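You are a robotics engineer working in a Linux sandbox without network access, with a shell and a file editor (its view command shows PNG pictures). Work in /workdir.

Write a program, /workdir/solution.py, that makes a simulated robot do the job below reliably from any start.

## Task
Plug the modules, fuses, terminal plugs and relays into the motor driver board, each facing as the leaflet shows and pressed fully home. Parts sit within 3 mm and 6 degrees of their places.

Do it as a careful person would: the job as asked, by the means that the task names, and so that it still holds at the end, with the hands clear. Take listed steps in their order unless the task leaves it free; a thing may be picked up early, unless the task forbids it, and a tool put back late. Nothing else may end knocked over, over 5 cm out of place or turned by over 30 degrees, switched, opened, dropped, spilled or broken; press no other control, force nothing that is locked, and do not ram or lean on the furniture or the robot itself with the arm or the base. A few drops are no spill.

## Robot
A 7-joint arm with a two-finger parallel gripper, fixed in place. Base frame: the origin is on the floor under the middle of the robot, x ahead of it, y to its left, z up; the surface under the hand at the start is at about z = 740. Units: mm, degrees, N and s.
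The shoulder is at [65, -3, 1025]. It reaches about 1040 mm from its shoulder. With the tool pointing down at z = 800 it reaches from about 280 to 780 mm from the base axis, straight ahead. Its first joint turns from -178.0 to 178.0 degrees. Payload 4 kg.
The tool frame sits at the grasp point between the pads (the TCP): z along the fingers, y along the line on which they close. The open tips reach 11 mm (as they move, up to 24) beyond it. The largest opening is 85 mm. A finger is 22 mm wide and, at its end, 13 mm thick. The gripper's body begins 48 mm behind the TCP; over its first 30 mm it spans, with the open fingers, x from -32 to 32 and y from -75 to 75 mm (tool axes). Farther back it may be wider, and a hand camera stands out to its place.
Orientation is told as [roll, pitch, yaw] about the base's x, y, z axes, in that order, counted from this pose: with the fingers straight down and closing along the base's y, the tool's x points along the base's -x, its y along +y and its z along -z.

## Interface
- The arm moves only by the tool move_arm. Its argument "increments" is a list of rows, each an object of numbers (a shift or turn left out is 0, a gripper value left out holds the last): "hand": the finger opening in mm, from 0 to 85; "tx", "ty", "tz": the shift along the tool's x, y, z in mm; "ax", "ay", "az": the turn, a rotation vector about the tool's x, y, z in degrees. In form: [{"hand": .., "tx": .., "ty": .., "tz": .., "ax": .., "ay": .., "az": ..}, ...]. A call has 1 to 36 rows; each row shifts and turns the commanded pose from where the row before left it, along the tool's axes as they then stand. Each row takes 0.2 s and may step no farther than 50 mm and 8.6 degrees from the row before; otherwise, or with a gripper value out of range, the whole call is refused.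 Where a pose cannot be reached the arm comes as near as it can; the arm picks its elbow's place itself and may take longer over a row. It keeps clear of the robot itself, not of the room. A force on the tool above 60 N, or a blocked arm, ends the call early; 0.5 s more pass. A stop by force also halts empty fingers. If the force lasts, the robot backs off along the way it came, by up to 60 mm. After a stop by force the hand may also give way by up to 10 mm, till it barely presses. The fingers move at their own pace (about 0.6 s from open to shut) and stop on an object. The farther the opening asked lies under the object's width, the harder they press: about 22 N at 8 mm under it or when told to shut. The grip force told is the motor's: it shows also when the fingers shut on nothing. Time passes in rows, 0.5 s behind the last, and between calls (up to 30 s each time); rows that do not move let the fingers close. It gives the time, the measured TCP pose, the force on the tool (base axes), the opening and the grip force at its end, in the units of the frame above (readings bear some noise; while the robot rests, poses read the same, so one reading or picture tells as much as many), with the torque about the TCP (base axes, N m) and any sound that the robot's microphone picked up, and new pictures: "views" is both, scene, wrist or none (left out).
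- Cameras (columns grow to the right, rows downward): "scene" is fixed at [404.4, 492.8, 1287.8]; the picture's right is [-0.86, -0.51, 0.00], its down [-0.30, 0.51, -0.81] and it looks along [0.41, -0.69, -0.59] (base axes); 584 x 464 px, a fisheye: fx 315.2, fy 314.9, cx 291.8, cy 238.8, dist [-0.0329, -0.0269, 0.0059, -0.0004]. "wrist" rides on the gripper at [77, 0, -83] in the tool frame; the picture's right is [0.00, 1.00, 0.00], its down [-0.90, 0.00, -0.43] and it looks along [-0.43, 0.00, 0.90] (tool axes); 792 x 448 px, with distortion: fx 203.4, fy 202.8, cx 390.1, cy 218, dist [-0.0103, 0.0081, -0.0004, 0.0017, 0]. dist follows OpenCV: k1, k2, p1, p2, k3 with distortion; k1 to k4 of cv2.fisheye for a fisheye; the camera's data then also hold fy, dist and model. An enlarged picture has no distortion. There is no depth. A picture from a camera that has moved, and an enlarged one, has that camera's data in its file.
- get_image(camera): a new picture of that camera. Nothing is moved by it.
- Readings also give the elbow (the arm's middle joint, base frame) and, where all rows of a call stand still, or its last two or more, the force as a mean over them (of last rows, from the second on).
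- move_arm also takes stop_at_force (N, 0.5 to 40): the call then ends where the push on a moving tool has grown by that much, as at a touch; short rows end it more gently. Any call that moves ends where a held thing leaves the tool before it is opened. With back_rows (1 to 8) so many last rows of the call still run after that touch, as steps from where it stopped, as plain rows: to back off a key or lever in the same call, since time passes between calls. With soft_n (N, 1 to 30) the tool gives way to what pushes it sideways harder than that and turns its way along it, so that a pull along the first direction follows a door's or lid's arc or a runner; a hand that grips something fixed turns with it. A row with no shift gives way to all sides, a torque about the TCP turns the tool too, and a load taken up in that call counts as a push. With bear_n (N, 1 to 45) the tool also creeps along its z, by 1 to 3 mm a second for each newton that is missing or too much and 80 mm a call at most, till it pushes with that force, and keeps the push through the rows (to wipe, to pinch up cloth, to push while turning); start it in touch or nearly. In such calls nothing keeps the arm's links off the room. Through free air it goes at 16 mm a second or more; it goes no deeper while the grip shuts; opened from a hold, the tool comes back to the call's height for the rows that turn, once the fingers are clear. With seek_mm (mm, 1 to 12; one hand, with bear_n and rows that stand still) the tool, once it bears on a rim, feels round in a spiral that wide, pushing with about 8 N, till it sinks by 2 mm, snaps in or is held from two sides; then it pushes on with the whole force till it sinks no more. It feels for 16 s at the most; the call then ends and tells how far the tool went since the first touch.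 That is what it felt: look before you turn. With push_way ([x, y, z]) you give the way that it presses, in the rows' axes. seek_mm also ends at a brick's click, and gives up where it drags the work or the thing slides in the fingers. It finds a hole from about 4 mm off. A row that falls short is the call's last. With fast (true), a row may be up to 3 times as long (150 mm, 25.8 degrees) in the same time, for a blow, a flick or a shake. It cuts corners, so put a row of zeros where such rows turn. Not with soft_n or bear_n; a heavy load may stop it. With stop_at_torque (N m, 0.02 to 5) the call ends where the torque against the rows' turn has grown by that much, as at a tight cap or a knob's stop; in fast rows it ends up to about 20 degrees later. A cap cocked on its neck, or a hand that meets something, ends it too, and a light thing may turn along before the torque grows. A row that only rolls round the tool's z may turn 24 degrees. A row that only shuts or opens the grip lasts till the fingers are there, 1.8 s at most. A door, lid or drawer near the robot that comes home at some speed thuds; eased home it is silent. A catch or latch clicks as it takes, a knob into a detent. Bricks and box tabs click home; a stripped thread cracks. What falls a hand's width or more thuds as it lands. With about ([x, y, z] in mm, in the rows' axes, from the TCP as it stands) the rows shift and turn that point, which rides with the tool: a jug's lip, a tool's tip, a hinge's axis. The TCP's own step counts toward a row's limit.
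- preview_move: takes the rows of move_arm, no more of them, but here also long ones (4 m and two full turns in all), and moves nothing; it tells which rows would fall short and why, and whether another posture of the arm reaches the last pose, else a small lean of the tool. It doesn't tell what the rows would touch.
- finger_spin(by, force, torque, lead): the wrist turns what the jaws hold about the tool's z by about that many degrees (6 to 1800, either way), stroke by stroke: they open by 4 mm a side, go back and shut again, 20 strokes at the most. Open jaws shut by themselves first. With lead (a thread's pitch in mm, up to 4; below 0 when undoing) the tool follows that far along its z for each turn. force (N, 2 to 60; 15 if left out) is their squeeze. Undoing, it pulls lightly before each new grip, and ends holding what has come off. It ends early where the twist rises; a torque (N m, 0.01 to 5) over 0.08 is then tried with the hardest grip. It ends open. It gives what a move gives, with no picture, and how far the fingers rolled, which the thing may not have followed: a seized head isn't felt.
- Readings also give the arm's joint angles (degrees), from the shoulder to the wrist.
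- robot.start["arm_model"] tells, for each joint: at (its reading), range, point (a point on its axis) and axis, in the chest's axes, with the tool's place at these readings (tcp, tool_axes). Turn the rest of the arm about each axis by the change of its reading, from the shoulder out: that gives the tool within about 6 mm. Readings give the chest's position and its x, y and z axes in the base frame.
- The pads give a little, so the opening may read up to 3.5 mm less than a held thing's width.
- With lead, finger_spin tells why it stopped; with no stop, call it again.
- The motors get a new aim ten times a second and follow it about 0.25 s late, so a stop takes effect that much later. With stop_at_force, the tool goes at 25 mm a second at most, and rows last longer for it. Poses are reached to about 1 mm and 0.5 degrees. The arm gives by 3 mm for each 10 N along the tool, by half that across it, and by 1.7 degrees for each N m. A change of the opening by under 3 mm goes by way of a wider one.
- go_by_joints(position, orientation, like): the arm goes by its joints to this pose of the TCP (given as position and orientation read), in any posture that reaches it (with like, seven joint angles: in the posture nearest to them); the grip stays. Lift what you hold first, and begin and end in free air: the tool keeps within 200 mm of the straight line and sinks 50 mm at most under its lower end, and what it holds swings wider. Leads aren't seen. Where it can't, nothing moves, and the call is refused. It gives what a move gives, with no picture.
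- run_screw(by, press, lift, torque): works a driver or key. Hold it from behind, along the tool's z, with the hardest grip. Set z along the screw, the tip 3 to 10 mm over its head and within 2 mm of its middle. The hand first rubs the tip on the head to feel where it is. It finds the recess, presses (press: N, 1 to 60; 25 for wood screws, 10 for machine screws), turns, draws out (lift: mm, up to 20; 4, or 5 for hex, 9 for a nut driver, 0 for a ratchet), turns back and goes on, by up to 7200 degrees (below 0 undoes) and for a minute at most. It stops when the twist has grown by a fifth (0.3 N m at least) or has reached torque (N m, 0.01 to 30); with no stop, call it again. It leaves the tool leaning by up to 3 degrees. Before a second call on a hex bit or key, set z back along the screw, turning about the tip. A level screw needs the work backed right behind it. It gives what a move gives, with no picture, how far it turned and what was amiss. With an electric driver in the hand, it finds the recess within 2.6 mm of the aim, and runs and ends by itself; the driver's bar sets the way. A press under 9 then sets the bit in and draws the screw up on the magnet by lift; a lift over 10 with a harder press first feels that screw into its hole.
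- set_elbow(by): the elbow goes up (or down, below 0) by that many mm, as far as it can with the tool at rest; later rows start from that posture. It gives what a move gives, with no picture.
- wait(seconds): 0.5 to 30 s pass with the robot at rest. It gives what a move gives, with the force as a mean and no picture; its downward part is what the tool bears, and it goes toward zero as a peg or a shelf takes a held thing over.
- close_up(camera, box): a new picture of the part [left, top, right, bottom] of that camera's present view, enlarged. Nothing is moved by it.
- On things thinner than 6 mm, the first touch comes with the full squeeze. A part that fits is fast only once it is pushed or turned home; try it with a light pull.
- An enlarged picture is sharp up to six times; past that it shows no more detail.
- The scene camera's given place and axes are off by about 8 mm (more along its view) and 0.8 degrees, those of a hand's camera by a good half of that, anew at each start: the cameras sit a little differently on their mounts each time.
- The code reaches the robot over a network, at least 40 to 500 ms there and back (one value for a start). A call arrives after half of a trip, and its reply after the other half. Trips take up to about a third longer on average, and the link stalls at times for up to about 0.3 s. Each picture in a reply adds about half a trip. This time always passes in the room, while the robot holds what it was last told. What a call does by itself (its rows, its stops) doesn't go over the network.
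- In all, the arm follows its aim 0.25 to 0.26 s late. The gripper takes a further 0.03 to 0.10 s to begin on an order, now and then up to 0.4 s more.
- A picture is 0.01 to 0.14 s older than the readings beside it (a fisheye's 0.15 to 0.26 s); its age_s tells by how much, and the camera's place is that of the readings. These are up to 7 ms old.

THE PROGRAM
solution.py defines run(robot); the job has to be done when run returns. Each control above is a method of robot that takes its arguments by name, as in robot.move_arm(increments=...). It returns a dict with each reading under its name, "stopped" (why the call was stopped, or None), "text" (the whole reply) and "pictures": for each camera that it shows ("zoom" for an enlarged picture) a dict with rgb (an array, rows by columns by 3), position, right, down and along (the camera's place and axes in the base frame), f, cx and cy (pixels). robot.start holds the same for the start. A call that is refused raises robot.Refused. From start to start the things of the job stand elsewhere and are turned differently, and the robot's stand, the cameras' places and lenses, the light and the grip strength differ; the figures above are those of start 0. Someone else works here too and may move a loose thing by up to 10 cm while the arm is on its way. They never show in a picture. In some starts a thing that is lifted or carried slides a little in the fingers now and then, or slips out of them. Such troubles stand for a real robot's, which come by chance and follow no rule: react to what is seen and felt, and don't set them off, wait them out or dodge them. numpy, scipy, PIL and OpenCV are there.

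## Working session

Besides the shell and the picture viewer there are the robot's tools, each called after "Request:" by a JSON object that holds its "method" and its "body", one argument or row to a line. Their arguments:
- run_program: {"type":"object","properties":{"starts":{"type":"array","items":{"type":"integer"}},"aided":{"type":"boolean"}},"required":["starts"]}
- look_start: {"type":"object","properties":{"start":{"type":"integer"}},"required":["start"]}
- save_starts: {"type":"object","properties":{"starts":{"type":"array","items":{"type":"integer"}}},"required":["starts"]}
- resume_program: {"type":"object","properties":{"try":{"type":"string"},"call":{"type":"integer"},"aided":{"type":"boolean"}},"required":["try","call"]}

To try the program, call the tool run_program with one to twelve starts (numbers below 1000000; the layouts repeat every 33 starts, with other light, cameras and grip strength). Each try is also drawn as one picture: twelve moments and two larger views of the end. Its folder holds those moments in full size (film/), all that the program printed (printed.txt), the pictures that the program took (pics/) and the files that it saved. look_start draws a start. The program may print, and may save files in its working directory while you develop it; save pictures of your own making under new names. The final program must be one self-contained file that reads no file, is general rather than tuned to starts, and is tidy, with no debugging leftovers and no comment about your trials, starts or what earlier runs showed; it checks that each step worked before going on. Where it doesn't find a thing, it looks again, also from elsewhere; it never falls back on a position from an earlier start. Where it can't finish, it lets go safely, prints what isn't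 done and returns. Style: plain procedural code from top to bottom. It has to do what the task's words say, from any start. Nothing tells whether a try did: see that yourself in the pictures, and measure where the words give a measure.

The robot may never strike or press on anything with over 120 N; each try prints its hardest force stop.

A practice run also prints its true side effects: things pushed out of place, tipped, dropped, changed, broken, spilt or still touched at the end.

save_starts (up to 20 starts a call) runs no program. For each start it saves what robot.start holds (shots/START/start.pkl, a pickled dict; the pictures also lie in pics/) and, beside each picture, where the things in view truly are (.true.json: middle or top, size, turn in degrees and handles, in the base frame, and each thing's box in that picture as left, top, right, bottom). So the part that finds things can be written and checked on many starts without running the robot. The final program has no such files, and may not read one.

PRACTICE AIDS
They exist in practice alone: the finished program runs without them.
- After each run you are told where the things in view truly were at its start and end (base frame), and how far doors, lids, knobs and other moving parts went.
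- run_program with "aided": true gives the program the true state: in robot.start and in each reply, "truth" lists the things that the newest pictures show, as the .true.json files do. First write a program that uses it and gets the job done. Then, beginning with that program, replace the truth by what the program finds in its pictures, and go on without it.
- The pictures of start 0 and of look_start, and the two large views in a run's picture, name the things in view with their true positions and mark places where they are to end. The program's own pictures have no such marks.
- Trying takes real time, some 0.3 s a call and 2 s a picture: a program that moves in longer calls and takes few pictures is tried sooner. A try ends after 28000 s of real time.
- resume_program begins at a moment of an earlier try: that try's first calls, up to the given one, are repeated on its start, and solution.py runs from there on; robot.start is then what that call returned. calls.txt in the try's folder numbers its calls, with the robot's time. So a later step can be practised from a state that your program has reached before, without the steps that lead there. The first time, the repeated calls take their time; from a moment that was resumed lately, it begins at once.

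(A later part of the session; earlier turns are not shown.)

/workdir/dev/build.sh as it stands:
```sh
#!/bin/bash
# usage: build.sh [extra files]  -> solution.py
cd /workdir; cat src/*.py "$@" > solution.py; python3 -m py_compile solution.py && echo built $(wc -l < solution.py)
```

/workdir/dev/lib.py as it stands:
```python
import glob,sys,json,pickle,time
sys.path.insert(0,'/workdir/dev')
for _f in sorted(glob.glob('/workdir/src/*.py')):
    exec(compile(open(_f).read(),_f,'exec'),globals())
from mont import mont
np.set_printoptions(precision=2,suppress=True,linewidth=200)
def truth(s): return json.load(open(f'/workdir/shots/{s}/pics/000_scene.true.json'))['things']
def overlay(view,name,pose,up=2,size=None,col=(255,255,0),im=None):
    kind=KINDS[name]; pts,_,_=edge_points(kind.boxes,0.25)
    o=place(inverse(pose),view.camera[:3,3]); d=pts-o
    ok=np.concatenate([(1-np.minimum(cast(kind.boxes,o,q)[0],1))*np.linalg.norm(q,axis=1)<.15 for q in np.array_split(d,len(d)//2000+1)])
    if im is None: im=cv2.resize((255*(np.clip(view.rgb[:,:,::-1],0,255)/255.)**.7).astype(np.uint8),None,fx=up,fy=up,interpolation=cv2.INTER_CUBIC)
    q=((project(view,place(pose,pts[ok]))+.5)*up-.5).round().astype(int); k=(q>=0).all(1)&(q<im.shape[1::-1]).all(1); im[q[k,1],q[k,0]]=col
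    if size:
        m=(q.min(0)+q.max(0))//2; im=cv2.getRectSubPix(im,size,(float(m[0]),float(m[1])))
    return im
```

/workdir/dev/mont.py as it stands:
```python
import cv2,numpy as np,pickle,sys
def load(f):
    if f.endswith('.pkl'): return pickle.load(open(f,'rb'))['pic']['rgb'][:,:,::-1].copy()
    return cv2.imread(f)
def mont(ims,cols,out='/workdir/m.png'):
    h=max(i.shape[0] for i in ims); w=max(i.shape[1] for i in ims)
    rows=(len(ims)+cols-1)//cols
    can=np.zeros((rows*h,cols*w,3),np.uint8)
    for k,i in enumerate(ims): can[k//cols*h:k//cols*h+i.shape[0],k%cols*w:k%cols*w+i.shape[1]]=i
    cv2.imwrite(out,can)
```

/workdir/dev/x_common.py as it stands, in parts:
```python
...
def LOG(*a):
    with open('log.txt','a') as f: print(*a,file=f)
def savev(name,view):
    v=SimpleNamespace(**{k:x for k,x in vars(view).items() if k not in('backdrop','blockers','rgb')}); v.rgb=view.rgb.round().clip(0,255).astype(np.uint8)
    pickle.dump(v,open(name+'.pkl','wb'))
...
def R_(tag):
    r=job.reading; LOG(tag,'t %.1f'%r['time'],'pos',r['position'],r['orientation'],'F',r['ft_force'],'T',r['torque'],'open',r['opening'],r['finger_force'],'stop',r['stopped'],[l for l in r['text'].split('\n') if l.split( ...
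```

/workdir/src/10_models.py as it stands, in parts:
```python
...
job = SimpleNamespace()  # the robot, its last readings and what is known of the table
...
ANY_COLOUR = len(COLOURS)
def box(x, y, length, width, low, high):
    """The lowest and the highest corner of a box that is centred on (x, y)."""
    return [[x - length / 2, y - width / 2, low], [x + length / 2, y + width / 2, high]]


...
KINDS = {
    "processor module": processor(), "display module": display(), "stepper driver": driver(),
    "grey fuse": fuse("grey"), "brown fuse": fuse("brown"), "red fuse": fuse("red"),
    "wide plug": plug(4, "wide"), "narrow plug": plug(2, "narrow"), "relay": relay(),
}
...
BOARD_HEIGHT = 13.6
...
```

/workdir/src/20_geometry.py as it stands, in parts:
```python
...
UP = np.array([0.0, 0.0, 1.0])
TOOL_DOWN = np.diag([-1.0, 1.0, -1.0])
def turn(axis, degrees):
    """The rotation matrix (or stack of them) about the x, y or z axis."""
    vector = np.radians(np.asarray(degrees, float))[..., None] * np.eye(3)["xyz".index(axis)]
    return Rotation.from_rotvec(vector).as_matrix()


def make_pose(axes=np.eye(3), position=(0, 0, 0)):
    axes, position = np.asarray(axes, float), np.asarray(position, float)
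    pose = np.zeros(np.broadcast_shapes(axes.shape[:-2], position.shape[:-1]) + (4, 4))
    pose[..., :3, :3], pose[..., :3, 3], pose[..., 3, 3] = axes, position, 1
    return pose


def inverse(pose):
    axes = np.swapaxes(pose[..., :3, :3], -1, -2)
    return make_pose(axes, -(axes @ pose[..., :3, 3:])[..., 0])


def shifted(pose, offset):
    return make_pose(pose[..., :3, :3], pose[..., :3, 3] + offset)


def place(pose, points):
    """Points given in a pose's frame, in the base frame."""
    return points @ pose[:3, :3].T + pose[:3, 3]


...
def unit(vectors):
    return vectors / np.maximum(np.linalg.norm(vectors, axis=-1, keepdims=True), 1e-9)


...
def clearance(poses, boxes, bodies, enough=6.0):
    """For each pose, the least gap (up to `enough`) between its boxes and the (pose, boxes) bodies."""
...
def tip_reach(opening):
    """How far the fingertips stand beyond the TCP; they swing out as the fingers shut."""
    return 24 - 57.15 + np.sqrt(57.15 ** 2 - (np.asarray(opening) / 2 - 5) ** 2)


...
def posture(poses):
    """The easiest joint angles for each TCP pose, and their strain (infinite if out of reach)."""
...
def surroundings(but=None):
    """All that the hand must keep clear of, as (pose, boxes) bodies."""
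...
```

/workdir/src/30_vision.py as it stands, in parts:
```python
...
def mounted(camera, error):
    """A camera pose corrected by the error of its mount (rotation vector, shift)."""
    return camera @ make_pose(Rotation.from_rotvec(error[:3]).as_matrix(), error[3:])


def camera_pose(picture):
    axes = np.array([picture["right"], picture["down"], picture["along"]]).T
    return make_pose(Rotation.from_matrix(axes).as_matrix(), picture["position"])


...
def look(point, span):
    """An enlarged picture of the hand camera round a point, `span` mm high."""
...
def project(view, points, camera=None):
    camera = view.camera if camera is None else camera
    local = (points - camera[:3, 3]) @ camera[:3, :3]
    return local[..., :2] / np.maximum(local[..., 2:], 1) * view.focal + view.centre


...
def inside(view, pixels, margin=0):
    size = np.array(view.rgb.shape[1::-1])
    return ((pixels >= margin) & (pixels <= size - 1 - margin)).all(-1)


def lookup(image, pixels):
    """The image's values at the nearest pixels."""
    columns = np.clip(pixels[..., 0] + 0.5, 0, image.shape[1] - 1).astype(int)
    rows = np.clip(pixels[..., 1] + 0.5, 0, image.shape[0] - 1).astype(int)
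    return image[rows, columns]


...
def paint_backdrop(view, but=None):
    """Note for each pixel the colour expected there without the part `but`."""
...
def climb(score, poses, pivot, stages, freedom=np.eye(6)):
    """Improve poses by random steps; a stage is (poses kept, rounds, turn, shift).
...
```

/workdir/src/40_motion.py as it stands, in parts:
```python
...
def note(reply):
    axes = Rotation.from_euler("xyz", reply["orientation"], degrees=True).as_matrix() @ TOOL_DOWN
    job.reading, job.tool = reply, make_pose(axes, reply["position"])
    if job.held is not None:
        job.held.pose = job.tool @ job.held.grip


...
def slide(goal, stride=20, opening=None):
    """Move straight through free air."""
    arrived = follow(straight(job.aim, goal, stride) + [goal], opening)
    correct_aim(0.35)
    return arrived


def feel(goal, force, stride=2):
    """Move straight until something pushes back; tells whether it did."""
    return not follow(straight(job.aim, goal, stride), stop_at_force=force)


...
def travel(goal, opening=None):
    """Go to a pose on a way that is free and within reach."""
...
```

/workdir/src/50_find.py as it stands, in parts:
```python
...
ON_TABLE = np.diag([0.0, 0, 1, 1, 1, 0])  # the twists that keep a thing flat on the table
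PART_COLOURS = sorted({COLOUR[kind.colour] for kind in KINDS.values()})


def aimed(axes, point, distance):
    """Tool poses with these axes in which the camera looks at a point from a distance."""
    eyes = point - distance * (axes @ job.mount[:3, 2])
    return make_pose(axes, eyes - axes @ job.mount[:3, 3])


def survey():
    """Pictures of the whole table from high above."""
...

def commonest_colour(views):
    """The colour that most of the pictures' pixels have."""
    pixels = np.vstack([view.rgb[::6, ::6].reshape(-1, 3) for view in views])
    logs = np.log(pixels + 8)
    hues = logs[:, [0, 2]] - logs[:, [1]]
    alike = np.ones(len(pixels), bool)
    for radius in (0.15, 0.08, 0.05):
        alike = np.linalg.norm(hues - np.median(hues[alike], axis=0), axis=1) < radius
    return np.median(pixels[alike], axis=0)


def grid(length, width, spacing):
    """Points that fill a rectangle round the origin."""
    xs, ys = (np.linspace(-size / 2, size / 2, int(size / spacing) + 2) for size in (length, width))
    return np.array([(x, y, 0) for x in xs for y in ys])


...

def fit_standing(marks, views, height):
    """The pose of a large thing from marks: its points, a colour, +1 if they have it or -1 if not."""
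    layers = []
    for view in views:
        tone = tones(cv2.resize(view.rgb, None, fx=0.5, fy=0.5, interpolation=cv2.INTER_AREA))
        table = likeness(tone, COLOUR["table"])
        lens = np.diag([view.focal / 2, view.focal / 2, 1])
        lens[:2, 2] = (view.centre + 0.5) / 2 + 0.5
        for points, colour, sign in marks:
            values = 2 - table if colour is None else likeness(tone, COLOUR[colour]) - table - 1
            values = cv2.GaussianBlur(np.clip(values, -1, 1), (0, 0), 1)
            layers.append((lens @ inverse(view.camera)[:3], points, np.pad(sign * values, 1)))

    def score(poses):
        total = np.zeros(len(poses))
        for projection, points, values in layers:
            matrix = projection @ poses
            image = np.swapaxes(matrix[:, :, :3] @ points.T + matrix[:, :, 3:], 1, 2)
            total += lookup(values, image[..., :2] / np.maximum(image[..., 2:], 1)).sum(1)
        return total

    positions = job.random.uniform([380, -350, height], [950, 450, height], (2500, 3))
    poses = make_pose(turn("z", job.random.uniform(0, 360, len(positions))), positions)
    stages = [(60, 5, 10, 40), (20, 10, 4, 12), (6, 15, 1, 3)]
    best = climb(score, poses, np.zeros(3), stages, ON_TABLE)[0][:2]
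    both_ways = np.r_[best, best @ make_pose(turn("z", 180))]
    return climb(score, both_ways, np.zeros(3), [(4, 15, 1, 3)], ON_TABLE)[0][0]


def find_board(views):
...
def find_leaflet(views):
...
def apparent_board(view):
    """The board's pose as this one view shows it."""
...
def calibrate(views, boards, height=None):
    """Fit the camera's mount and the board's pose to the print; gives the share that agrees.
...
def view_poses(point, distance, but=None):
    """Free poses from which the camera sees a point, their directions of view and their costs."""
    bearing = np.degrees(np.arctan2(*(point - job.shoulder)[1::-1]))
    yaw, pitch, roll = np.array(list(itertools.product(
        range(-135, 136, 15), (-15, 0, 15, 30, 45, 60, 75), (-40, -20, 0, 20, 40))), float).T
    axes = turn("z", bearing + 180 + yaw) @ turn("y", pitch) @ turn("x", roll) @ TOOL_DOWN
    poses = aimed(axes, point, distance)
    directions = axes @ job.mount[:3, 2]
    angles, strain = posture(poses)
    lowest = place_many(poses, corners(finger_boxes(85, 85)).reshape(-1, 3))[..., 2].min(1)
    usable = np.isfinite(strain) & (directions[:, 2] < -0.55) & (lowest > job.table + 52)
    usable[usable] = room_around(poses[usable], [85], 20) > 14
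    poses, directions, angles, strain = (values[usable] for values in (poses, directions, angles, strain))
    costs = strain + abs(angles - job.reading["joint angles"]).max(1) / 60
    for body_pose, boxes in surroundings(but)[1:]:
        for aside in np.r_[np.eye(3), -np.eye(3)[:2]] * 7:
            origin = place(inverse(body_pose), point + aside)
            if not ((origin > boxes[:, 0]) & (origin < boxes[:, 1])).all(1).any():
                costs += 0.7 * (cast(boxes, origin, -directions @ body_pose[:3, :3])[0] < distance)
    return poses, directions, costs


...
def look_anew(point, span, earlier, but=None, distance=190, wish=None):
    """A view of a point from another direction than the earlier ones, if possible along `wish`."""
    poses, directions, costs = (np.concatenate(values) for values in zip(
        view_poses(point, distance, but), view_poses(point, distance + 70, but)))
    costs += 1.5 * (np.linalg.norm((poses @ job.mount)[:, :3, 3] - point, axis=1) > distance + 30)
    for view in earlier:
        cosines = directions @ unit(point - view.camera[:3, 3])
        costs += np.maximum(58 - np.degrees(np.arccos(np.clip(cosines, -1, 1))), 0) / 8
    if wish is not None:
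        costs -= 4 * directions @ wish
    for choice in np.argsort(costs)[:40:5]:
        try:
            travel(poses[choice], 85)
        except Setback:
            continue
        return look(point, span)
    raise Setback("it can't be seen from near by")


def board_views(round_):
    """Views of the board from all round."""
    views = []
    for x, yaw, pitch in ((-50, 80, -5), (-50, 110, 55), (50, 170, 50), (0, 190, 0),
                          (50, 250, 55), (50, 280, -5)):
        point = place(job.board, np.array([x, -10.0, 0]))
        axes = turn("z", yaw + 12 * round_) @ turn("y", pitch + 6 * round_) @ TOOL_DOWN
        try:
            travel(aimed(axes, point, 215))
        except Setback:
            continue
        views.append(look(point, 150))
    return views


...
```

```bash
cd /workdir; export OMP_NUM_THREADS=1
cat >> src/50_find.py <<'E'


def free_spots(near, but=None):
    """Points on the table within easy reach, the roomiest and nearest first."""
    points = grid(400, 1000, 20) + [500, job.board[1, 3], job.table]
    radii = np.linalg.norm((points - job.shoulder)[:, :2], axis=1)
    points = points[(radii > 340) & (radii < 640)]
    probe = np.array([box(0, 0, 1, 1, 0, 40)])
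    gaps = clearance(make_pose(position=points), probe, surroundings(but)[1:], 90)
    return points[np.argsort(np.linalg.norm(points - near, axis=1) - 15 * gaps)]


def feel_table():
    """The table's height, from a light touch of the shut fingers."""
    spot = free_spots(job.tool[:3, 3])[0]
    bearing = np.degrees(np.arctan2(*(spot - job.shoulder)[1::-1]))
    touch = make_pose(turn("z", bearing + 180) @ TOOL_DOWN, spot + tip_reach(0) * UP)
    travel(shifted(touch, 60 * UP), 0)
    slide(shifted(touch, 6 * UP))
    touched = feel(shifted(touch, -6 * UP), 3, stride=0.7)
    height = job.tool[2, 3] - tip_reach(0) + 0.1
    slide(shifted(touch, 60 * UP))
    return height if touched and abs(height - job.table) < 3 else job.table
E
python3 - <<'E'
import json,pickle
D={}
for s in range(20):
    st=pickle.load(open(f'shots/{s}/start.pkl','rb'))
    T=json.load(open(f'shots/{s}/pics/000_scene.true.json'))['things']
    D[tuple(round(v) for v in st['position'])]=[(t['name'],t['centre']) for t in T if t['name']!='leaflet']
    print(s,len(D[tuple(round(v) for v in st['position'])]),end='; ')
open('dev/x_truth.py','w').write('\nTRUTH='+repr(D)+'\n')
E
cat >> dev/x_common.py <<'E'
def init(robot):
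    job.robot=robot; job.held=None; note(robot.start); job.aim=job.tool
    job.shoulder=np.array([60.,0,1025]); job.random=np.random.default_rng(0)
    w=robot.start['pictures']['wrist']
    job.lens=SimpleNamespace(size=np.array([792,448]),focal=w['f'],centre=np.array([w['cx'],w['cy']]))
    job.mount=inverse(job.tool)@camera_pose(w); job.mount_error=np.zeros(6)
    job.board=None; job.table=740.; job.leaflet=None; job.loose=[]; job.fitted=[]
def kname(n):
    return next(k for k in KINDS if all(w in n for w in k.split()))
E
cat > dev/x2.py <<'E'
def run(robot):
    init(robot); T=min(TRUTH.items(),key=lambda kv:np.linalg.norm(np.array(kv[0])-job.tool[:3,3]))[1]
    vs=survey()
    for i,v in enumerate(vs): savev(f's{i}',v)
    job.table_colour=commonest_colour(vs); job.board=find_board(vs); job.leaflet=find_leaflet(vs); LOG(job.board[:3,3],job.leaflet[:3,3],job.reading['time'])
    job.loose=[SimpleNamespace(name=kname(n),pose=None,point=np.array(c,float)) for n,c in T]
    bs=board_views(0)
    for i,v in enumerate(bs): savev(f'b{i}',v)
    LOG(calibrate(bs,[apparent_board(v) for v in bs]),np.degrees(job.mount_error[:3]),job.mount_error[3:],job.board[:3,3],job.table,job.reading['time'])
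    for v in vs: v.camera=mounted(v.told,job.mount_error)
    job.leaflet=find_leaflet(vs)
    h=feel_table(); R_('felt %.2f'%h)
    LOG(calibrate(bs,[job.board]*len(bs),h+BOARD_HEIGHT),np.degrees(job.mount_error[:3]),job.mount_error[3:],job.board[:3,3],job.table,job.reading['time'])
    p=place(job.leaflet@make_pose(turn('x',63)),np.array([135,55,0.]))
    try:
        travel(aimed(turn('z',180)@turn('y',70)@TOOL_DOWN,p,260),85); savev('leaf',look(p,110))
    except Setback as e: LOG('leaf',e)
    todo=list(range(len(T)))
    while todo:
        i=min(todo,key=lambda i:np.linalg.norm(job.loose[i].point-job.tool[:3,3])); todo.remove(i); part=job.loose[i]; vv=[]
        for k in range(2):
            try: vv.append(look_anew(part.point,80,vv,part)); savev(f'p{i:02d}_{k}',vv[-1])
            except Setback as e: LOG(i,'FAIL',e)
        LOG(i,part.name,part.point,[np.round(unit(part.point-v.camera[:3,3]),2) for v in vv],job.reading['time'],job.reading['joint angles'])
    pickle.dump({k:getattr(job,k) for k in ('board','leaflet','table','mount_error','table_colour','mount','lens')},open('job.pkl','wb'))
E
dev/build.sh dev/x_common.py dev/x_truth.py dev/x2.py
```

```text
0 14; 1 15; 2 15; 3 15; 4 13; 5 15; 6 14; 7 15; 8 15; 9 15; 10 14; 11 15; 12 15; 13 15; 14 13; 15 15; 16 15; 17 14; 18 15; 19 15; built 1387
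```

Request:
{"method": "run_program", "body": {
  "starts": [0,4]
}}

```text
start 0: the program ran to its end; ended at 142 s after 126 calls; force stops 0; side effects: none; picture: runs/011_start0/film.png
truly, at the start (base frame, mm): plug-in relay middle [622.0, 499.0, 761.0], turned 155.0 degrees; plug-in relay middle [408.0, 157.0, 761.0], turned -77.0 degrees; plug-in relay middle [775.0, -301.0, 761.0], turned 145.0 degrees; stepper driver middle [441.0, 103.0, 751.0], turned -149.0 degrees; stepper driver middle [743.0, 451.0, 751.0], turned 32.0 degrees; wide terminal plug middle [535.0, 283.0, 751.0], turned 142.0 degrees; wide terminal plug middle [569.0, -75.0, 754.0], turned -158.0 degrees; wide terminal plug middle [715.0, -222.0, 750.0], turned 178.0 degrees; display module middle [461.0, -81.0, 749.0], turned -29.0 degrees; processor module middle [727.0, 256.0, 747.0], turned -156.0 degrees; narrow terminal plug middle [703.0, 472.0, 750.0], turned 19.0 degrees; red blade fuse middle [673.0, 368.0, 746.0], turned -1.0 degrees; brown blade fuse middle [455.0, 6.0, 742.0], turned -87.0 degrees; grey blade fuse middle [468.0, 241.0, 742.0], turned 35.0 degrees
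truly, at the end (base frame, mm): plug-in relay middle [622.0, 499.0, 761.0], turned 155.0 degrees; plug-in relay middle [408.0, 157.0, 761.0], turned -77.0 degrees; plug-in relay middle [775.0, -301.0, 761.0], turned 145.0 degrees; stepper driver middle [441.0, 103.0, 751.0], turned -149.0 degrees; stepper driver middle [743.0, 451.0, 751.0], turned 32.0 degrees; wide terminal plug middle [535.0, 283.0, 751.0], turned 142.0 degrees; wide terminal plug middle [569.0, -75.0, 754.0], turned -158.0 degrees; wide terminal plug middle [715.0, -222.0, 750.0], turned 178.0 degrees; display module middle [461.0, -81.0, 749.0], turned -29.0 degrees; processor module middle [727.0, 256.0, 747.0], turned -156.0 degrees; narrow terminal plug middle [703.0, 472.0, 750.0], turned 19.0 degrees; red blade fuse middle [673.0, 368.0, 746.0], turned -1.0 degrees; brown blade fuse middle [455.0, 6.0, 742.0], turned -87.0 degrees; grey blade fuse middle [468.0, 241.0, 742.0], turned 35.0 degrees

start 4: the program ran to its end; ended at 148 s after 120 calls; force stops 0; side effects: none; picture: runs/011_start4/film.png
truly, at the start (base frame, mm): plug-in relay middle [497.0, 367.0, 765.0], turned -19.0 degrees; plug-in relay middle [419.0, 262.0, 761.0], turned -125.0 degrees; plug-in relay middle [691.0, 272.0, 751.0], turned 176.0 degrees; stepper driver middle [792.0, 479.0, 751.0], turned -148.0 degrees; stepper driver middle [380.0, 469.0, 751.0], turned 146.0 degrees; stepper driver middle [699.0, 53.0, 747.0], turned 129.0 degrees; wide terminal plug middle [665.0, 444.0, 750.0], turned -15.0 degrees; wide terminal plug middle [656.0, -128.0, 750.0], turned 166.0 degrees; display module middle [505.0, -187.0, 749.0], turned 122.0 degrees; processor module middle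 [326.0, 431.0, 747.0], turned -91.0 degrees; red blade fuse middle [429.0, 372.0, 742.0], turned -162.0 degrees; brown blade fuse middle [590.0, -45.0, 746.0], turned 73.0 degrees; grey blade fuse middle [593.0, 440.0, 746.0], turned -78.0 degrees; leaflet middle [845.0, 208.0, 873.0], turned -97.0 degrees
truly, at the end (base frame, mm): plug-in relay middle [497.0, 367.0, 765.0], turned -19.0 degrees; plug-in relay middle [419.0, 262.0, 761.0], turned -125.0 degrees; plug-in relay middle [691.0, 272.0, 751.0], turned 176.0 degrees; stepper driver middle [380.0, 469.0, 751.0], turned 146.0 degrees; wide terminal plug middle [656.0, -128.0, 750.0], turned 166.0 degrees; display module middle [505.0, -187.0, 749.0], turned 122.0 degrees; processor module middle [326.0, 431.0, 747.0], turned -91.0 degrees; red blade fuse middle [429.0, 372.0, 742.0], turned -162.0 degrees
```

```bash
cd /workdir; cat runs/011_start0/log.txt runs/011_start4/log.txt | cut -c1-260; python3 -c "
import json
for s in range(20):
    a=json.load(open(f'shots/{s}/pics/000_scene.true.json'))['things']; b=json.load(open(f'shots/{s}/pics/000_wrist.true.json'))['things']
    print(s,len({(t['name'],tuple(t['centre'])) for t in a+b if t['name']!='leaflet'}),end='; ')
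"
```

```text
[615.25  71.88 753.6 ] [785.11 170.75 740.  ] 21.4
[1. 1. 1. 1. 1.] [-0.05 -0.11 -0.41] [-1.16 -0.19  1.7 ] [614.67  74.27 752.77] 739.166317106387 40.4
felt 740.42 t 52.8 pos [432.9, -210.6, 820.6] [-0.2, -0.1, 150.6] F [0.4, -0.5, 0.4] T [0.0, 0.01, 0.01] open 0.1 18.3 stop None ["joints allow a turn about the tool's z of: [240.0, -230.0]"]
[1. 1. 1. 1. 1.] [-0.03 -0.11 -0.41] [-1.16 -0.03  0.96] [614.63  74.29 753.62] 740.0228375313262 52.8
6 wide plug [569. -75. 754.] [array([ 0.11,  0.31, -0.95]), array([-0.64, -0.3 , -0.7 ])] 62.6 [5.0, 68.6, 42.1, 41.2, -31.6, 103.3, 70.7]
8 display module [461. -81. 749.] [array([-0.65,  0.26, -0.71]), array([ 0.02, -0.43, -0.9 ])] 68.5 [12.5, 32.7, 33.6, 111.2, -25.7, 44.0, 129.5]
12 brown fuse [455.   6. 742.] [array([ 0.22, -0.37, -0.9 ]), array([-0.34,  0.41, -0.84])] 75.1 [12.0, 38.4, 45.9, 117.3, -57.9, 58.1, 57.2]
3 stepper driver [441. 103. 751.] [array([-0.36, -0.02, -0.93]), array([ 0.56, -0.32, -0.77])] 82.0 [52.3, 26.1, 32.0, 126.7, -4.6, 21.8, 130.3]
1 relay [408. 157. 761.] [array([ 0.4 , -0.15, -0.9 ]), array([-0.35,  0.45, -0.82])] 86.5 [-8.0, 64.0, 5.7, 77.5, -37.1, 93.8, 159.9]
13 grey fuse [468. 241. 742.] [array([-0.24,  0.23, -0.94]), array([ 0.57, -0.31, -0.76])] 91.8 [64.7, 37.0, 32.2, 108.4, -8.8, 33.7, 118.7]
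5 wide plug [535. 283. 751.] [array([ 0.56, -0.32, -0.77]), array([-0.23,  0.23, -0.94])] 96.1 [9.7, 69.7, 6.6, 45.3, -39.2, 97.3, 136.7]
9 processor module [727. 256. 747.] [array([ 0.31,  0.2 , -0.93]), array([ 0.02, -0.7 , -0.71])] 101.9 [43.3, 74.3, 46.0, 27.8, -19.1, 83.3, 42.6]
11 red fuse [673. 368. 746.] [array([-0.27,  0.25, -0.93]), array([ 0.7 , -0.04, -0.71])] 109.6 [40.5, 47.5, 13.4, 83.3, -15.2, 26.2, 132.0]
10 narrow plug [703. 472. 750.] [array([ 0.67,  0.22, -0.71]), array([-0.2 ,  0.24, -0.95])] 115.8 [23.4, 66.7, 8.2, 45.1, -46.9, 61.2, 56.6]
4 stepper driver [743. 451. 751.] [array([-0.19,  0.24, -0.95]), array([ 0.7 , -0.01, -0.71])] 121.2 [40.6, 59.8, 14.1, 54.4, -13.3, 42.1, 128.1]
0 relay [622. 499. 761.] [array([ 0.5 ,  0.16, -0.85]), array([-0.26,  0.73, -0.63])] 126.0 [2.1, 87.9, -19.5, 30.0, -53.5, 87.6, 111.1]
7 wide plug [ 715. -222.  750.] [array([ 0.33, -0.12, -0.94]), array([-0.43, -0.56, -0.7 ])] 135.6 [7.7, 69.4, 43.8, 40.6, -16.0, 76.5, 43.1]
2 relay [ 775. -301.  761.] [array([-0.17,  0.02, -0.99]), array([ 0.22, -0.67, -0.71])] 141.6 [-5.4, 56.2, 26.2, 63.7, -16.0, 40.9, 111.3]
[566.96 178.21 753.6 ] [946.99 198.34 740.  ] 23.7
[0.99 1.   1.   1.   1.  ] [-0.04  0.07  0.11] [ 3.24  1.42 10.7 ] [564.9  174.51 753.04] 739.4432275980389 45.2
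felt 740.12 t 58.2 pos [376.1, 125.4, 821.9] [0.0, 0.0, -158.1] F [-1.0, 0.2, -0.4] T [0.01, -0.03, -0.05] open 0.0 25.6 stop None ["joints allow a turn about the tool's z of: [250.0, -250.0]"]
[0.99 1.   1.   1.   1.  ] [-0.03  0.07  0.12] [ 3.23  1.49 10.3 ] [564.88 174.51 753.5 ] 739.9040656081872 58.2
5 stepper driver [699.  53. 747.] [array([ 0.09, -0.01, -1.  ]), array([-0.26,  0.66, -0.7 ])] 68.1 [2.7, 60.4, 32.4, 59.3, -53.3, 78.6, -9.0]
11 brown fuse [590. -45. 746.] [array([-0.33,  0.64, -0.7 ]), array([-0.26, -0.33, -0.91])] 74.4 [10.1, 44.0, 25.5, 85.0, -21.4, 55.8, 76.6]
7 wide plug [ 656. -128.  750.] [array([-0.21, -0.36, -0.91]), array([-0.41,  0.58, -0.7 ])] 80.5 [-16.9, 68.0, 30.0, 39.2, -45.6, 95.1, 7.4]
8 display module [ 505. -187.  749.] [array([-0.45,  0.55, -0.7 ]), array([-0.55, -0.44, -0.71])] 87.1 [-4.0, 57.2, 21.8, 62.4, -5.1, 83.8, 85.9]
1 relay [419. 262. 761.] [array([-0.31, -0.24, -0.92]), array([ 0.63, -0.1 , -0.77])] 94.6 [50.4, 26.7, 4.3, 117.7, 21.9, 28.6, 105.8]
10 red fuse [429. 372. 742.] [array([ 0.64, -0.  , -0.77]), array([-0.19, -0.63, -0.76])] 101.1 [60.0, 55.4, 21.7, 63.6, -10.4, 76.4, 33.6]
0 relay [497. 367. 765.] [array([-0.06, -0.41, -0.91]), array([-0.6 ,  0.39, -0.7 ])] 107.2 [35.6, 49.6, 23.9, 77.5, -45.6, 69.2, -4.4]
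12 grey fuse [593. 440. 746.] [array([-0.48,  0.27, -0.84]), array([ 0.35, -0.37, -0.86])] 113.5 [58.2, 50.7, 22.5, 74.9, -8.4, 40.5, 59.0]
6 wide plug [665. 444. 750.] [array([ 0.43, -0.29, -0.86]), array([-0.46,  0.28, -0.84])] 120.0 [31.4, 68.3, 21.2, 33.1, -39.6, 76.8, -9.7]
3 stepper driver [792. 479. 751.] [array([ 0.07,  0.07, -0.99]), array([ 0.18,  0.82, -0.55])] 127.1 [28.3, 54.2, 14.6, 73.5, -69.6, 31.3, -30.8]
2 relay [691. 272. 751.] [array([-0.12,  0.7 , -0.7 ]), array([-0.35, -0.24, -0.9 ])] 135.2 [28.6, 65.7, 20.7, 34.3, -18.8, 81.8, 21.3]
4 stepper driver [380. 469. 751.] [array([-0.62, -0.33, -0.71]), array([ 0.4 , -0.5 , -0.77])] 142.3 [70.1, 51.6, 10.1, 67.6, 6.1, 67.3, 64.8]
9 processor module [326. 431. 747.] [array([ 0.43, -0.48, -0.77]), array([-0.51, -0.18, -0.84])] 148.1 [49.3, 44.2, 10.6, 87.1, -31.3, 59.8, 35.6]
0 14; 1 15; 2 15; 3 15; 4 13; 5 15; 6 14; 7 15; 8 15; 9 15; 10 14; 11 15; 12 15; 13 15; 14 13; 15 15; 16 15; 17 14; 18 15; 19 15; 
```

```bash
cd /workdir; export OMP_NUM_THREADS=1
python3 - <<'E'
s=open('src/50_find.py').read()
s=s.replace('''def fit_standing(marks, views, height):
    """The pose of a large thing from marks: its points, a colour, +1 if they have it or -1 if not."""''','''def fit_standing(marks, views, height):
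    """The pose of a large thing that faces the robot more or less.

    A mark is some of its points, a colour (None for any but the table's), and +1 if the points
    have that colour or -1 if they don't.
    """''')
s=s.replace('''    poses = make_pose(turn("z", job.random.uniform(0, 360, len(positions))), positions)
    stages = [(60, 5, 10, 40), (20, 10, 4, 12), (6, 15, 1, 3)]
    best = climb(score, poses, np.zeros(3), stages, ON_TABLE)[0][:2]
    both_ways = np.r_[best, best @ make_pose(turn("z", 180))]
    return climb(score, both_ways, np.zeros(3), [(4, 15, 1, 3)], ON_TABLE)[0][0]
''','''    poses = make_pose(turn("z", job.random.uniform(-140, -40, len(positions))), positions)
    stages = [(60, 5, 8, 30), (20, 10, 3, 10), (6, 20, 0.8, 3)]
    return climb(score, poses, np.zeros(3), stages, ON_TABLE)[0][0]
''')
s=s.replace("tip_reach(0) + 0.1","tip_reach(0)")
open('src/50_find.py','w').write(s)
E
cat >> dev/lib.py <<'E'
def loadv(f,cal=True):
    v=pickle.load(open(f,'rb')); v.rgb=v.rgb.astype(np.float32); v.backdrop=None
    if cal: v.camera=mounted(v.told,job.mount_error)
    return v
def loadjob(d):
    for k,v in pickle.load(open(d+'/job.pkl','rb')).items(): setattr(job,k,v)
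    job.random=np.random.default_rng(0); job.shoulder=np.array([60.,0,1025]); job.loose=[]; job.fitted=[]; job.held=None; job.reading={'opening':85,'joint angles':[0,30,0,90,0,60,0]}
def kname(n): return next(k for k in KINDS if all(w in n for w in k.split()))
def bgr(v): return np.clip(v.rgb[:,:,::-1],0,255).astype(np.uint8).copy()
E
cat > dev/t3.py <<'E'
from lib import *
ims=[]
for d in sys.argv[1:]:
    loadjob(d); vs=[loadv(f'{d}/s{i}.pkl') for i in range(6)]; job.leaflet=find_leaflet(vs); print(place(job.leaflet,np.array([0,96.5,0])),np.degrees(np.arctan2(job.leaflet[1,0],job.leaflet[0,0])))
    for v in vs:
        paint_backdrop(v); im=bgr(v); im[cv2.morphologyEx(v.backdrop,cv2.MORPH_GRADIENT,np.ones((2,2)))>0]=(255,255,0); ims.append(im)
    ims+=[bgr(loadv(f'{d}/leaf.pkl')),bgr(loadv(f'{d}/b1.pkl'))]
mont(ims,2)
E
python3 dev/t3.py runs/011_start4; dev/build.sh dev/x_common.py dev/x_truth.py dev/x2.py
```

```text
[847.13 205.71 739.9 ] -97.15858845419316
built 1389
```

View /workdir/m.png

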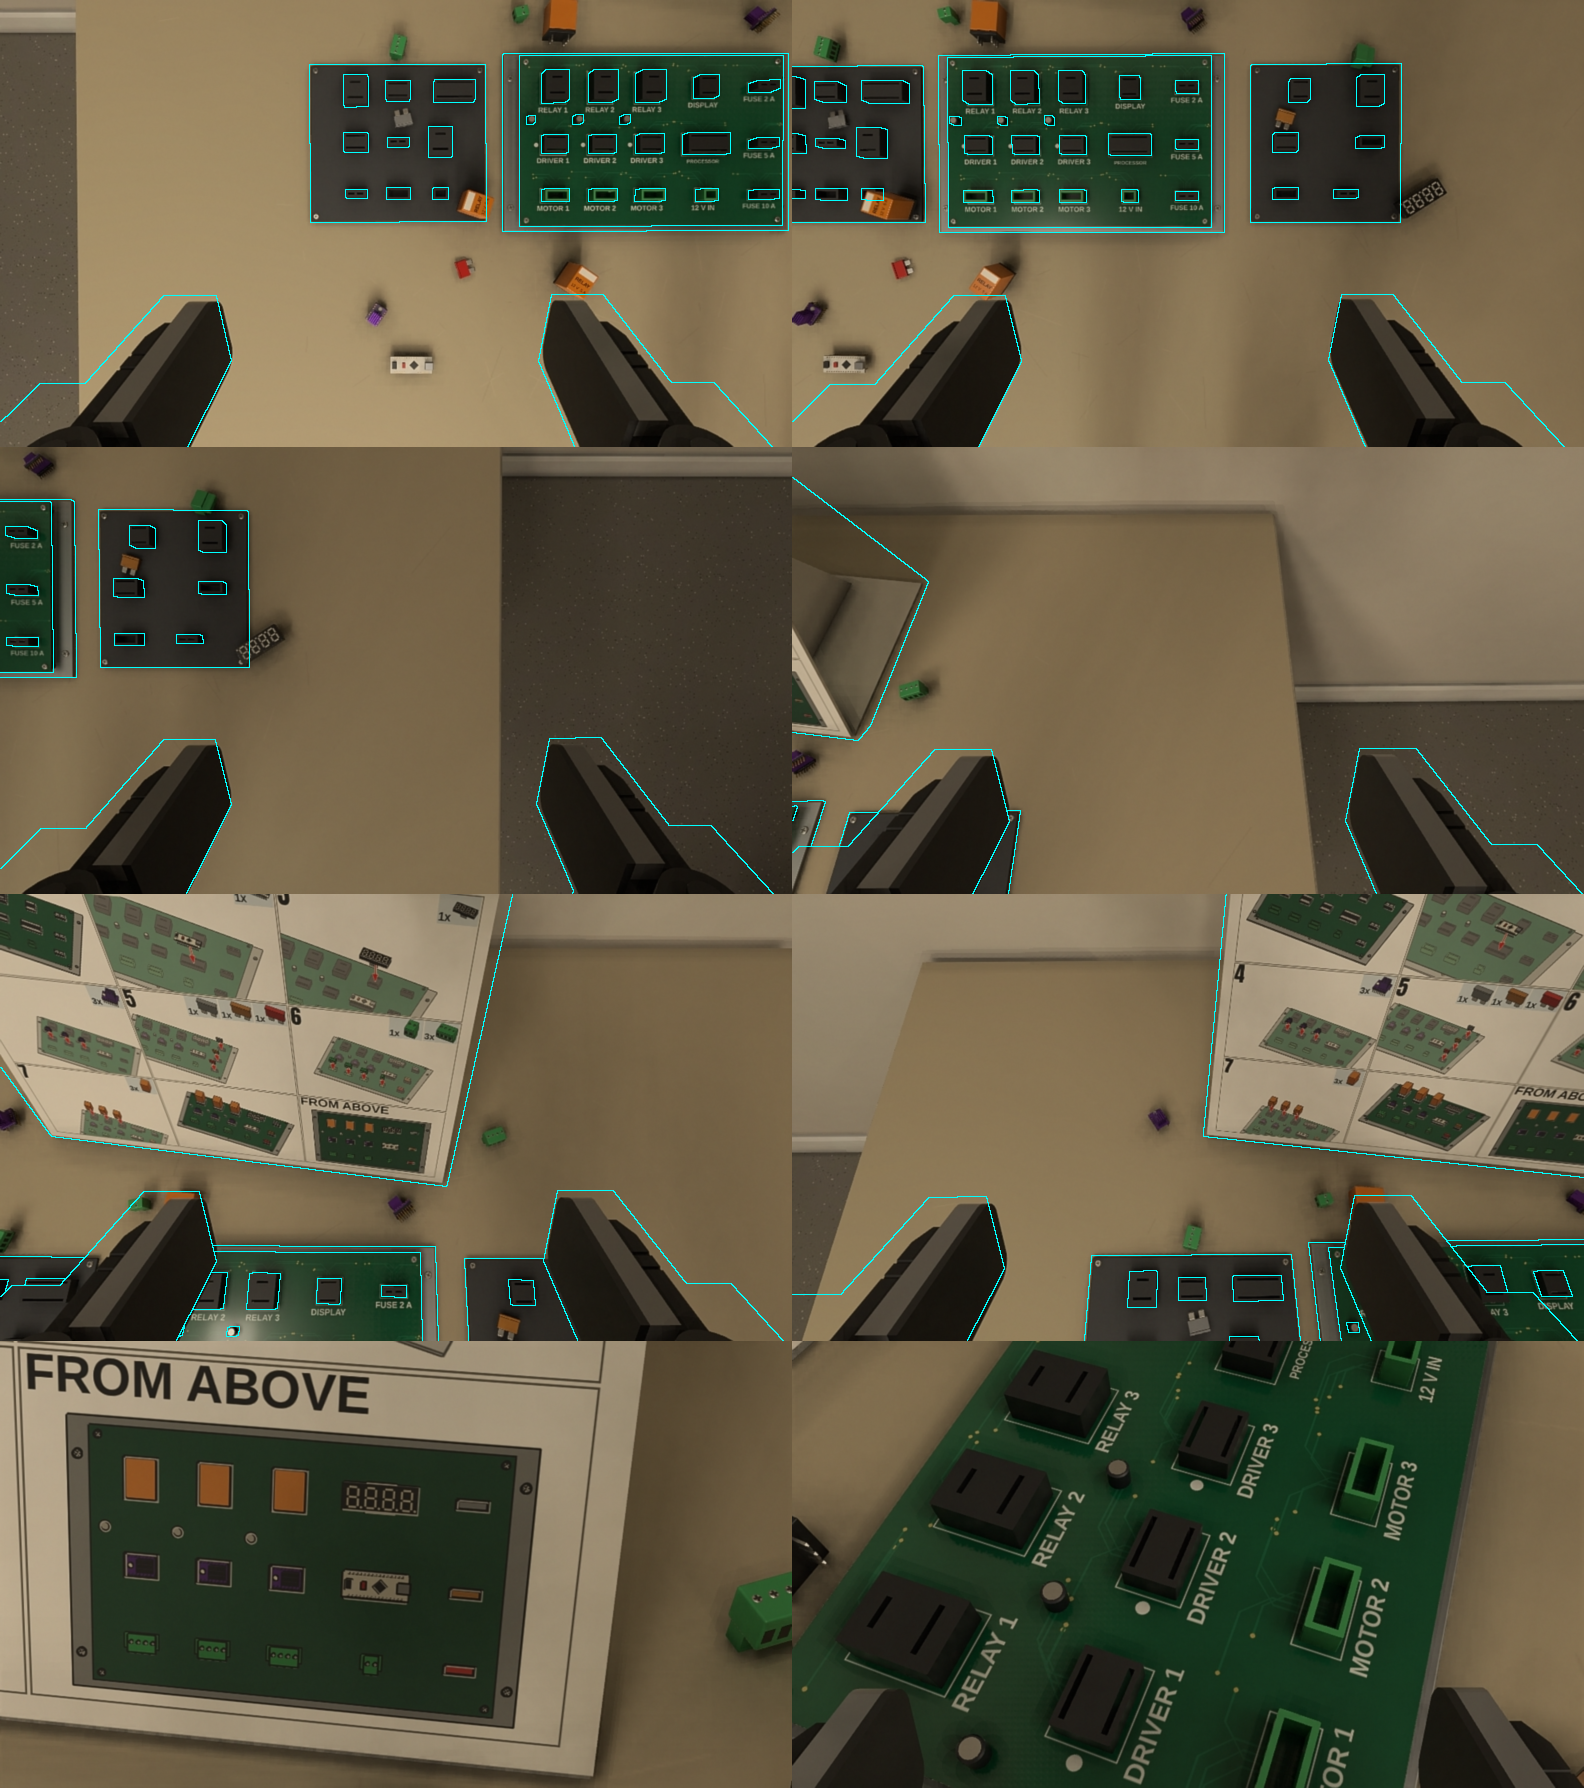

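```bash
cd /workdir; export OMP_NUM_THREADS=1
python3 - <<'E'
s=open('src/50_find.py').read()
a=s.index('def aimed('); b=s.index('def commonest_colour')
s=s[:a]+'''def aimed(heading, slant, point, distance, roll=0):
    """Tool poses in which the camera sees a point from a distance, clear of the fingers.

    The line of sight leans by `slant` towards `heading` (the top of the picture), by `roll` aside.
    """
    axes = turn("z", heading + 180) @ turn("y", slant) @ turn("x", roll) @ TOOL_DOWN
    eyes = point - distance * axes[..., 2]
    axes = axes @ turn("y", SIGHT_ANGLE)
    return make_pose(axes, eyes - axes @ job.mount[:3, 3])


def bearing_of(point):
    x, y, _ = point - job.shoulder
    return np.degrees(np.arctan2(y, x))


def survey(round_):
    """Pictures of the whole table from high above; each round has other points of view."""
    stations = [(bearing, 430, 0) for bearing in (58, 7, -44)]
    stations += [(bearing, 740, 17) for bearing in (-30, -5, 20, 45)]
    rise = max(job.table + 350 - job.aim[2, 3], 0) * (job.leaflet is None)
    slide(shifted(job.aim, rise * UP), 30)
    views = []
    for bearing, radius, slant in stations[::1 if bearing_of(job.tool[:3, 3]) > 0 else -1]:
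        point = job.shoulder + radius * turn("z", bearing + 9 * np.sin(2 * round_))[:, 0]
        point[2] = job.table
        pose = aimed(bearing + 30 * np.sin(2 * round_), slant + 6 * round_, point, 450 + 2 * slant)
        try:
            travel(pose, 85)
        except Setback:
            continue
        views.append(look(point, 480))
    return views


'''+s[b:]
s=s.replace('''PART_COLOURS =''','''SIGHT_ANGLE = 12  # between the tool's axis and the line of sight to what is looked at
PART_COLOURS =''',1)
a=s.index('    bearing = np.degrees(np.arctan2(*(point - job.shoulder)[1::-1]))\n    yaw'); b=s.index('    angles, strain = posture(poses)\n    lowest')
s=s[:a]+'''    heading, slant, roll = np.array(list(itertools.product(
        range(-135, 136, 15), range(-45, 46, 15), range(-40, 41, 20))), float).T
    poses = aimed(bearing_of(point) + heading, slant, point, distance, roll)
    directions = unit(point - (poses @ job.mount)[:, :3, 3])
'''+s[b:]
a=s.index('    for x, yaw, pitch in ((-50, 80'); b=s.index('        except Setback:\n            continue\n        views.append(look(point, 150))')
s=s[:a]+'''    for x, heading, slant in ((-50, -110, -28), (-50, -70, 30), (50, -10, 30), (0, 10, 0),
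                              (50, 70, 30), (50, 110, -28)):
        point = place(job.board, np.array([x, -10.0, 0]))
        try:
            travel(aimed(heading + 15 * round_, slant - 5 * round_, point, 215))
'''+s[b:]
s=s.replace('''    bearing = np.degrees(np.arctan2(*(spot - job.shoulder)[1::-1]))
    touch = make_pose(turn("z", bearing + 180) @ TOOL_DOWN''','''    touch = make_pose(turn("z", bearing_of(spot) + 180) @ TOOL_DOWN''')
open('src/50_find.py','w').write(s)
s=open('dev/x2.py').read()
s=s.replace("survey()","survey(0)").replace("aimed(turn('z',180)@turn('y',70)@TOOL_DOWN,p,260)","aimed(0,45,p,260)").replace("    for i,v in enumerate(bs): savev(f'b{i}',v)","    for i,v in enumerate(bs): savev(f'b{i}',v)\n    LOG(len(vs),len(bs))")
open('dev/x2.py','w').write(s)
E
cat > dev/t4.py <<'E'
from lib import *
loadjob('runs/011_start4')
out=[]
def travel(p,o=None):
    q,st=posture(p[None]); print(p[:3,3],q[0].round(),st, (p@job.mount)[:3,3]); job.tool=p
def slide(*a): pass
def look(point,span):
    cam=job.tool@job.mount; x,y,d=place(inverse(cam),point); z=448*d/(203.4*span); c=np.array([390,218])+203.4*np.array([x,y])/d; half=np.array([396,224])/z; c=np.clip(c,half,[792,448]-half)
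    return SimpleNamespace(rgb=np.zeros((448,792,3)),camera=cam,focal=203.4*z,centre=(np.array([390,218])-c)*z+[396,224],tool=job.tool,opening=85)
job.tool=job.aim=make_pose(position=[400,100,1000])
vs=survey(0); survey(1); survey(2); print(); board_views(0); board_views(1)
P=np.array([[(x,y,745) for y in range(720,-620,-20)] for x in range(1000,200,-25)],float); N=0
for v in vs:
    paint_backdrop(v); px=project(v,P); N=N+(inside(v,px,8)&(lookup(v.backdrop,px)!=ANY_COLOUR))
for r,p in zip(N,P): print(int(p[0,0]),''.join(map(str,r)).replace('0','.'))
E
python3 dev/t4.py
```

```text
Traceback (most recent call last):
  File "/workdir/dev/t4.py", line 11, in <module>
    vs=survey(0); survey(1); survey(2); print(); board_views(0); board_views(1)
  File "/workdir/src/50_find.py", line 33, in survey
    slide(shifted(job.aim, rise * UP), 30)
    ~~~~~^^^^^^^^^^^^^^^^^^^^^^^^^^^^^^^^^
  File "/workdir/src/40_motion.py", line 61, in slide
    arrived = follow(straight(job.aim, goal, stride) + [goal], opening)
  File "/workdir/src/40_motion.py", line 43, in follow
    note(job.robot.move_arm(increments=rows, **options))
         ^^^^^^^^^
AttributeError: 'types.SimpleNamespace' object has no attribute 'robot'
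```

```bash
cd /workdir; export OMP_NUM_THREADS=1; sed -i "1s/.*/exec(open('\/workdir\/dev\/lib.py').read())/" dev/t4.py; python3 dev/t4.py
```

```text
[ 257.75  315.33 1093.38] [58. -0.  0. 99. -0. 69.  0.] [0.] [ 287.87  364.66 1189.9 ]
[ 429.5    44.76 1093.38] [ 7. -0.  0. 99. -0. 69.  0.] [0.] [ 486.79   52.4  1189.9 ]
[ 327.33 -258.99 1093.38] [-44.  -0.   0.  99.  -0.  69.   0.] [0.] [ 369.32 -298.7  1189.9 ]
[ 554.59 -286.24 1093.55] [-30.  16.   0.  86.  -0.  49.   0.] [0.] [ 578.31 -299.25 1202.76]
[ 629.22  -50.4  1093.55] [-5. 16.  0. 86. -0. 49.  0.] [0.] [ 656.21  -52.16 1202.76]
[ 597.19  194.88 1093.55] [20. 16.  0. 86. -0. 49.  0.] [0.] [ 622.4   204.7  1202.76]
[ 464.5   403.65 1093.55] [45. 16.  0. 86. -0. 49.  0.] [0.] [ 483.2   423.2  1202.76]
[ 226.46  299.23 1085.4 ] [ 52.  -7.   0. 108. -11.  64.  37.] [0.] [ 229.77  346.5  1187.44]
[ 397.3    58.94 1085.4 ] [  1.  -7.   0. 108. -11.  64.  37.] [0.] [ 436.12   86.13 1187.44]
[ 318.08 -225.04 1085.4 ] [-50.  -7.   0. 108. -11.  64.  37.] [0.] [ 363.64 -238.1  1187.44]
[ 542.61 -265.89 1073.99] [-40.  14.   0.  95. -29.  45.  54.] [0.] [ 558.1  -266.03 1185.43]
[ 609.76  -37.02 1073.99] [-15.  14.   0.  95. -29.  45.  54.] [0.] [ 623.86  -30.6  1185.43]
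[ 573.9   198.78 1073.99] [ 10.  14.   0.  95. -29.  45.  54.] [0.] [ 583.96  210.57 1185.43]
[ 441.74  397.34 1073.99] [ 35.  14.   0.  95. -29.  45.  54.] [0.] [ 445.88  412.27 1185.43]
[ 223.73  259.45 1073.64] [ 72. -15.   0. 119.  17.  58. -43.] [0.] [ 253.14  281.   1180.07]
[ 364.67   36.03 1073.64] [ 21. -15.   0. 119.  17.  58. -43.] [0.] [ 399.93   26.74 1180.07]
[ 279.73 -214.09 1073.64] [-30. -15.   0. 119.  17.  58. -43.] [0.] [ 294.71 -247.35 1180.07]
[ 507.52 -254.11 1050.78] [-16.   9.   0. 111.  45.  34. -69.] [0.] [ 510.27 -256.73 1163.22]
[ 572.98  -41.17 1050.78] [  9.   9.   0. 111.  45.  34. -69.] [0.] [ 576.58  -42.38 1163.22]
[ 542.32  179.49 1050.78] [ 34.   9.   0. 111.  45.  34. -69.] [0.] [ 546.09  179.91 1163.22]
[ 421.28  366.51 1050.78] [ 59.   9.   0. 111.  45.  34. -69.] [0.] [ 424.52  368.49 1163.22]

[552.74 220.4  885.24] [  17.   34.    0.   94.  -18.   44. -114.] [0.] [520.36 129.66 943.34]
[516.94 327.01 827.21] [  53.   63.    0.   56.   34.   87. -134.] [0.] [518.11 325.53 939.7 ]
[447.16 142.9  827.21] [0. 0. 0. 0. 0. 0. 0.] [inf] [449.02 143.18 939.7 ]
[498.07 163.89 871.98] [ 22.  26.   0. 110.   5.  32. -16.] [0.] [554.88 174.51 968.5 ]
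[518.07  21.61 827.21] [-24.  42.   0. 111. -60.  50. 144.] [0.] [518.12  23.5  939.7 ]
[553.88 129.03 885.24] [24. 37.  0. 88. 19. 58. 75.] [0.] [520.37 219.36 943.34]
[552.88 208.57 884.34] [ 11.  36.   0.  92. -27.  49. -89.] [0.] [544.67 107.86 933.82]
[495.62 308.09 836.45] [  54.   51.    0.   80.   38.   68. -130.] [0.] [502.76 298.94 948.36]
[452.88 114.99 836.45] [0. 0. 0. 0. 0. 0. 0.] [inf] [464.37 116.59 948.36]
[512.31 154.   876.56] [ 18.  29.   0. 102.  -1.  41.   8.] [0.] [571.87 182.43 967.69]
[546.56  22.4  836.45] [-19.  45.   0.  95. -43.  59. 133.] [0.] [546.97  34.   948.36]
[546.17 138.01 884.34] [28. 34.  0. 95. 27. 51. 79.] [0.] [487.72 220.43 933.82]
1000 ..............111.....................11222222222222211111111......
975 .............1111.....................122222222222222221111111.....
950 ............11111.....................222222222222222222211111.....
925 ...........11111......................22222222222222222222211......
900 .........2222111......................222222222222222222222221.....
875 .....11122222211......................22222222222222222222222111...
850 ..11111222222211......................2222332222222222222222211111.
825 1111112222222221......................22233322222222222222222111111
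800 .111222222222221......................22333332222222222222221111111
775 .112222222222222......................23333332222222222222221111111
750 ..22222222222222222333331............133333343222222222222221111111
725 .1222222222222222223333333333332231..333334444322332222222221111111
700 1112222222222222222433333333333333333334555555444332222222221111111
675 1112222222222222222444443333344333344455555555444433222222221111111
650 1111222222222222223555555554443333334455554444444443222222211111111
625 1111222222222233344555555555444333433333334444444444422222211111111
600 1111122222222233444444455443333445433333333444444444432222211111111
575 1111122222222233444444433333333433333433333444433334443222211111111
550 1111112222222234444444443333333333333333322223333334443322211111111
525 1111112222222244444444433223333333333333322222223333332222111111111
500 1111111222222344433344222223333333333333222222222233333222211111111
475 1111111122223344333332222222333333333332222222222222333222221111111
450 1111111122223343333322222222233333333322222222222222223322222211111
425 1111111112222333332222222222223333333222222222222222222221112221111
400 1111111111222333322222222222222233332222222222222222222221112222111
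375 1111111112222333222222222222222211111222222222222222222221111222211
350 1111111122222332222222222222222211111122222222222222222222111112222
325 1111111122222222222222222222222211111222222222222222222222111111122
300 1111111222111222222222222222222221111222222211112222222222111111111
275 1111112221111222222222222222222221111122222211111121111111111111111
250 1111122222111222222222211122222211111111211111111111111111111111111
225 1111122211112222222222111112221..........11111111111111111111111111
```

```bash
cd /workdir; sed -i 's/(50, -10, 30), (0, 10, 0),/(50, -25, 14), (0, 10, -18),/' src/50_find.py; sed -i 's/point = place(job.board, np.array(\[x, -10.0, 0\]))/point = place(job.board, np.array([x, 0.0, 0]))/' src/50_find.py; dev/build.sh dev/x_common.py dev/x_truth.py dev/x2.py
```

```text
built 1402
```

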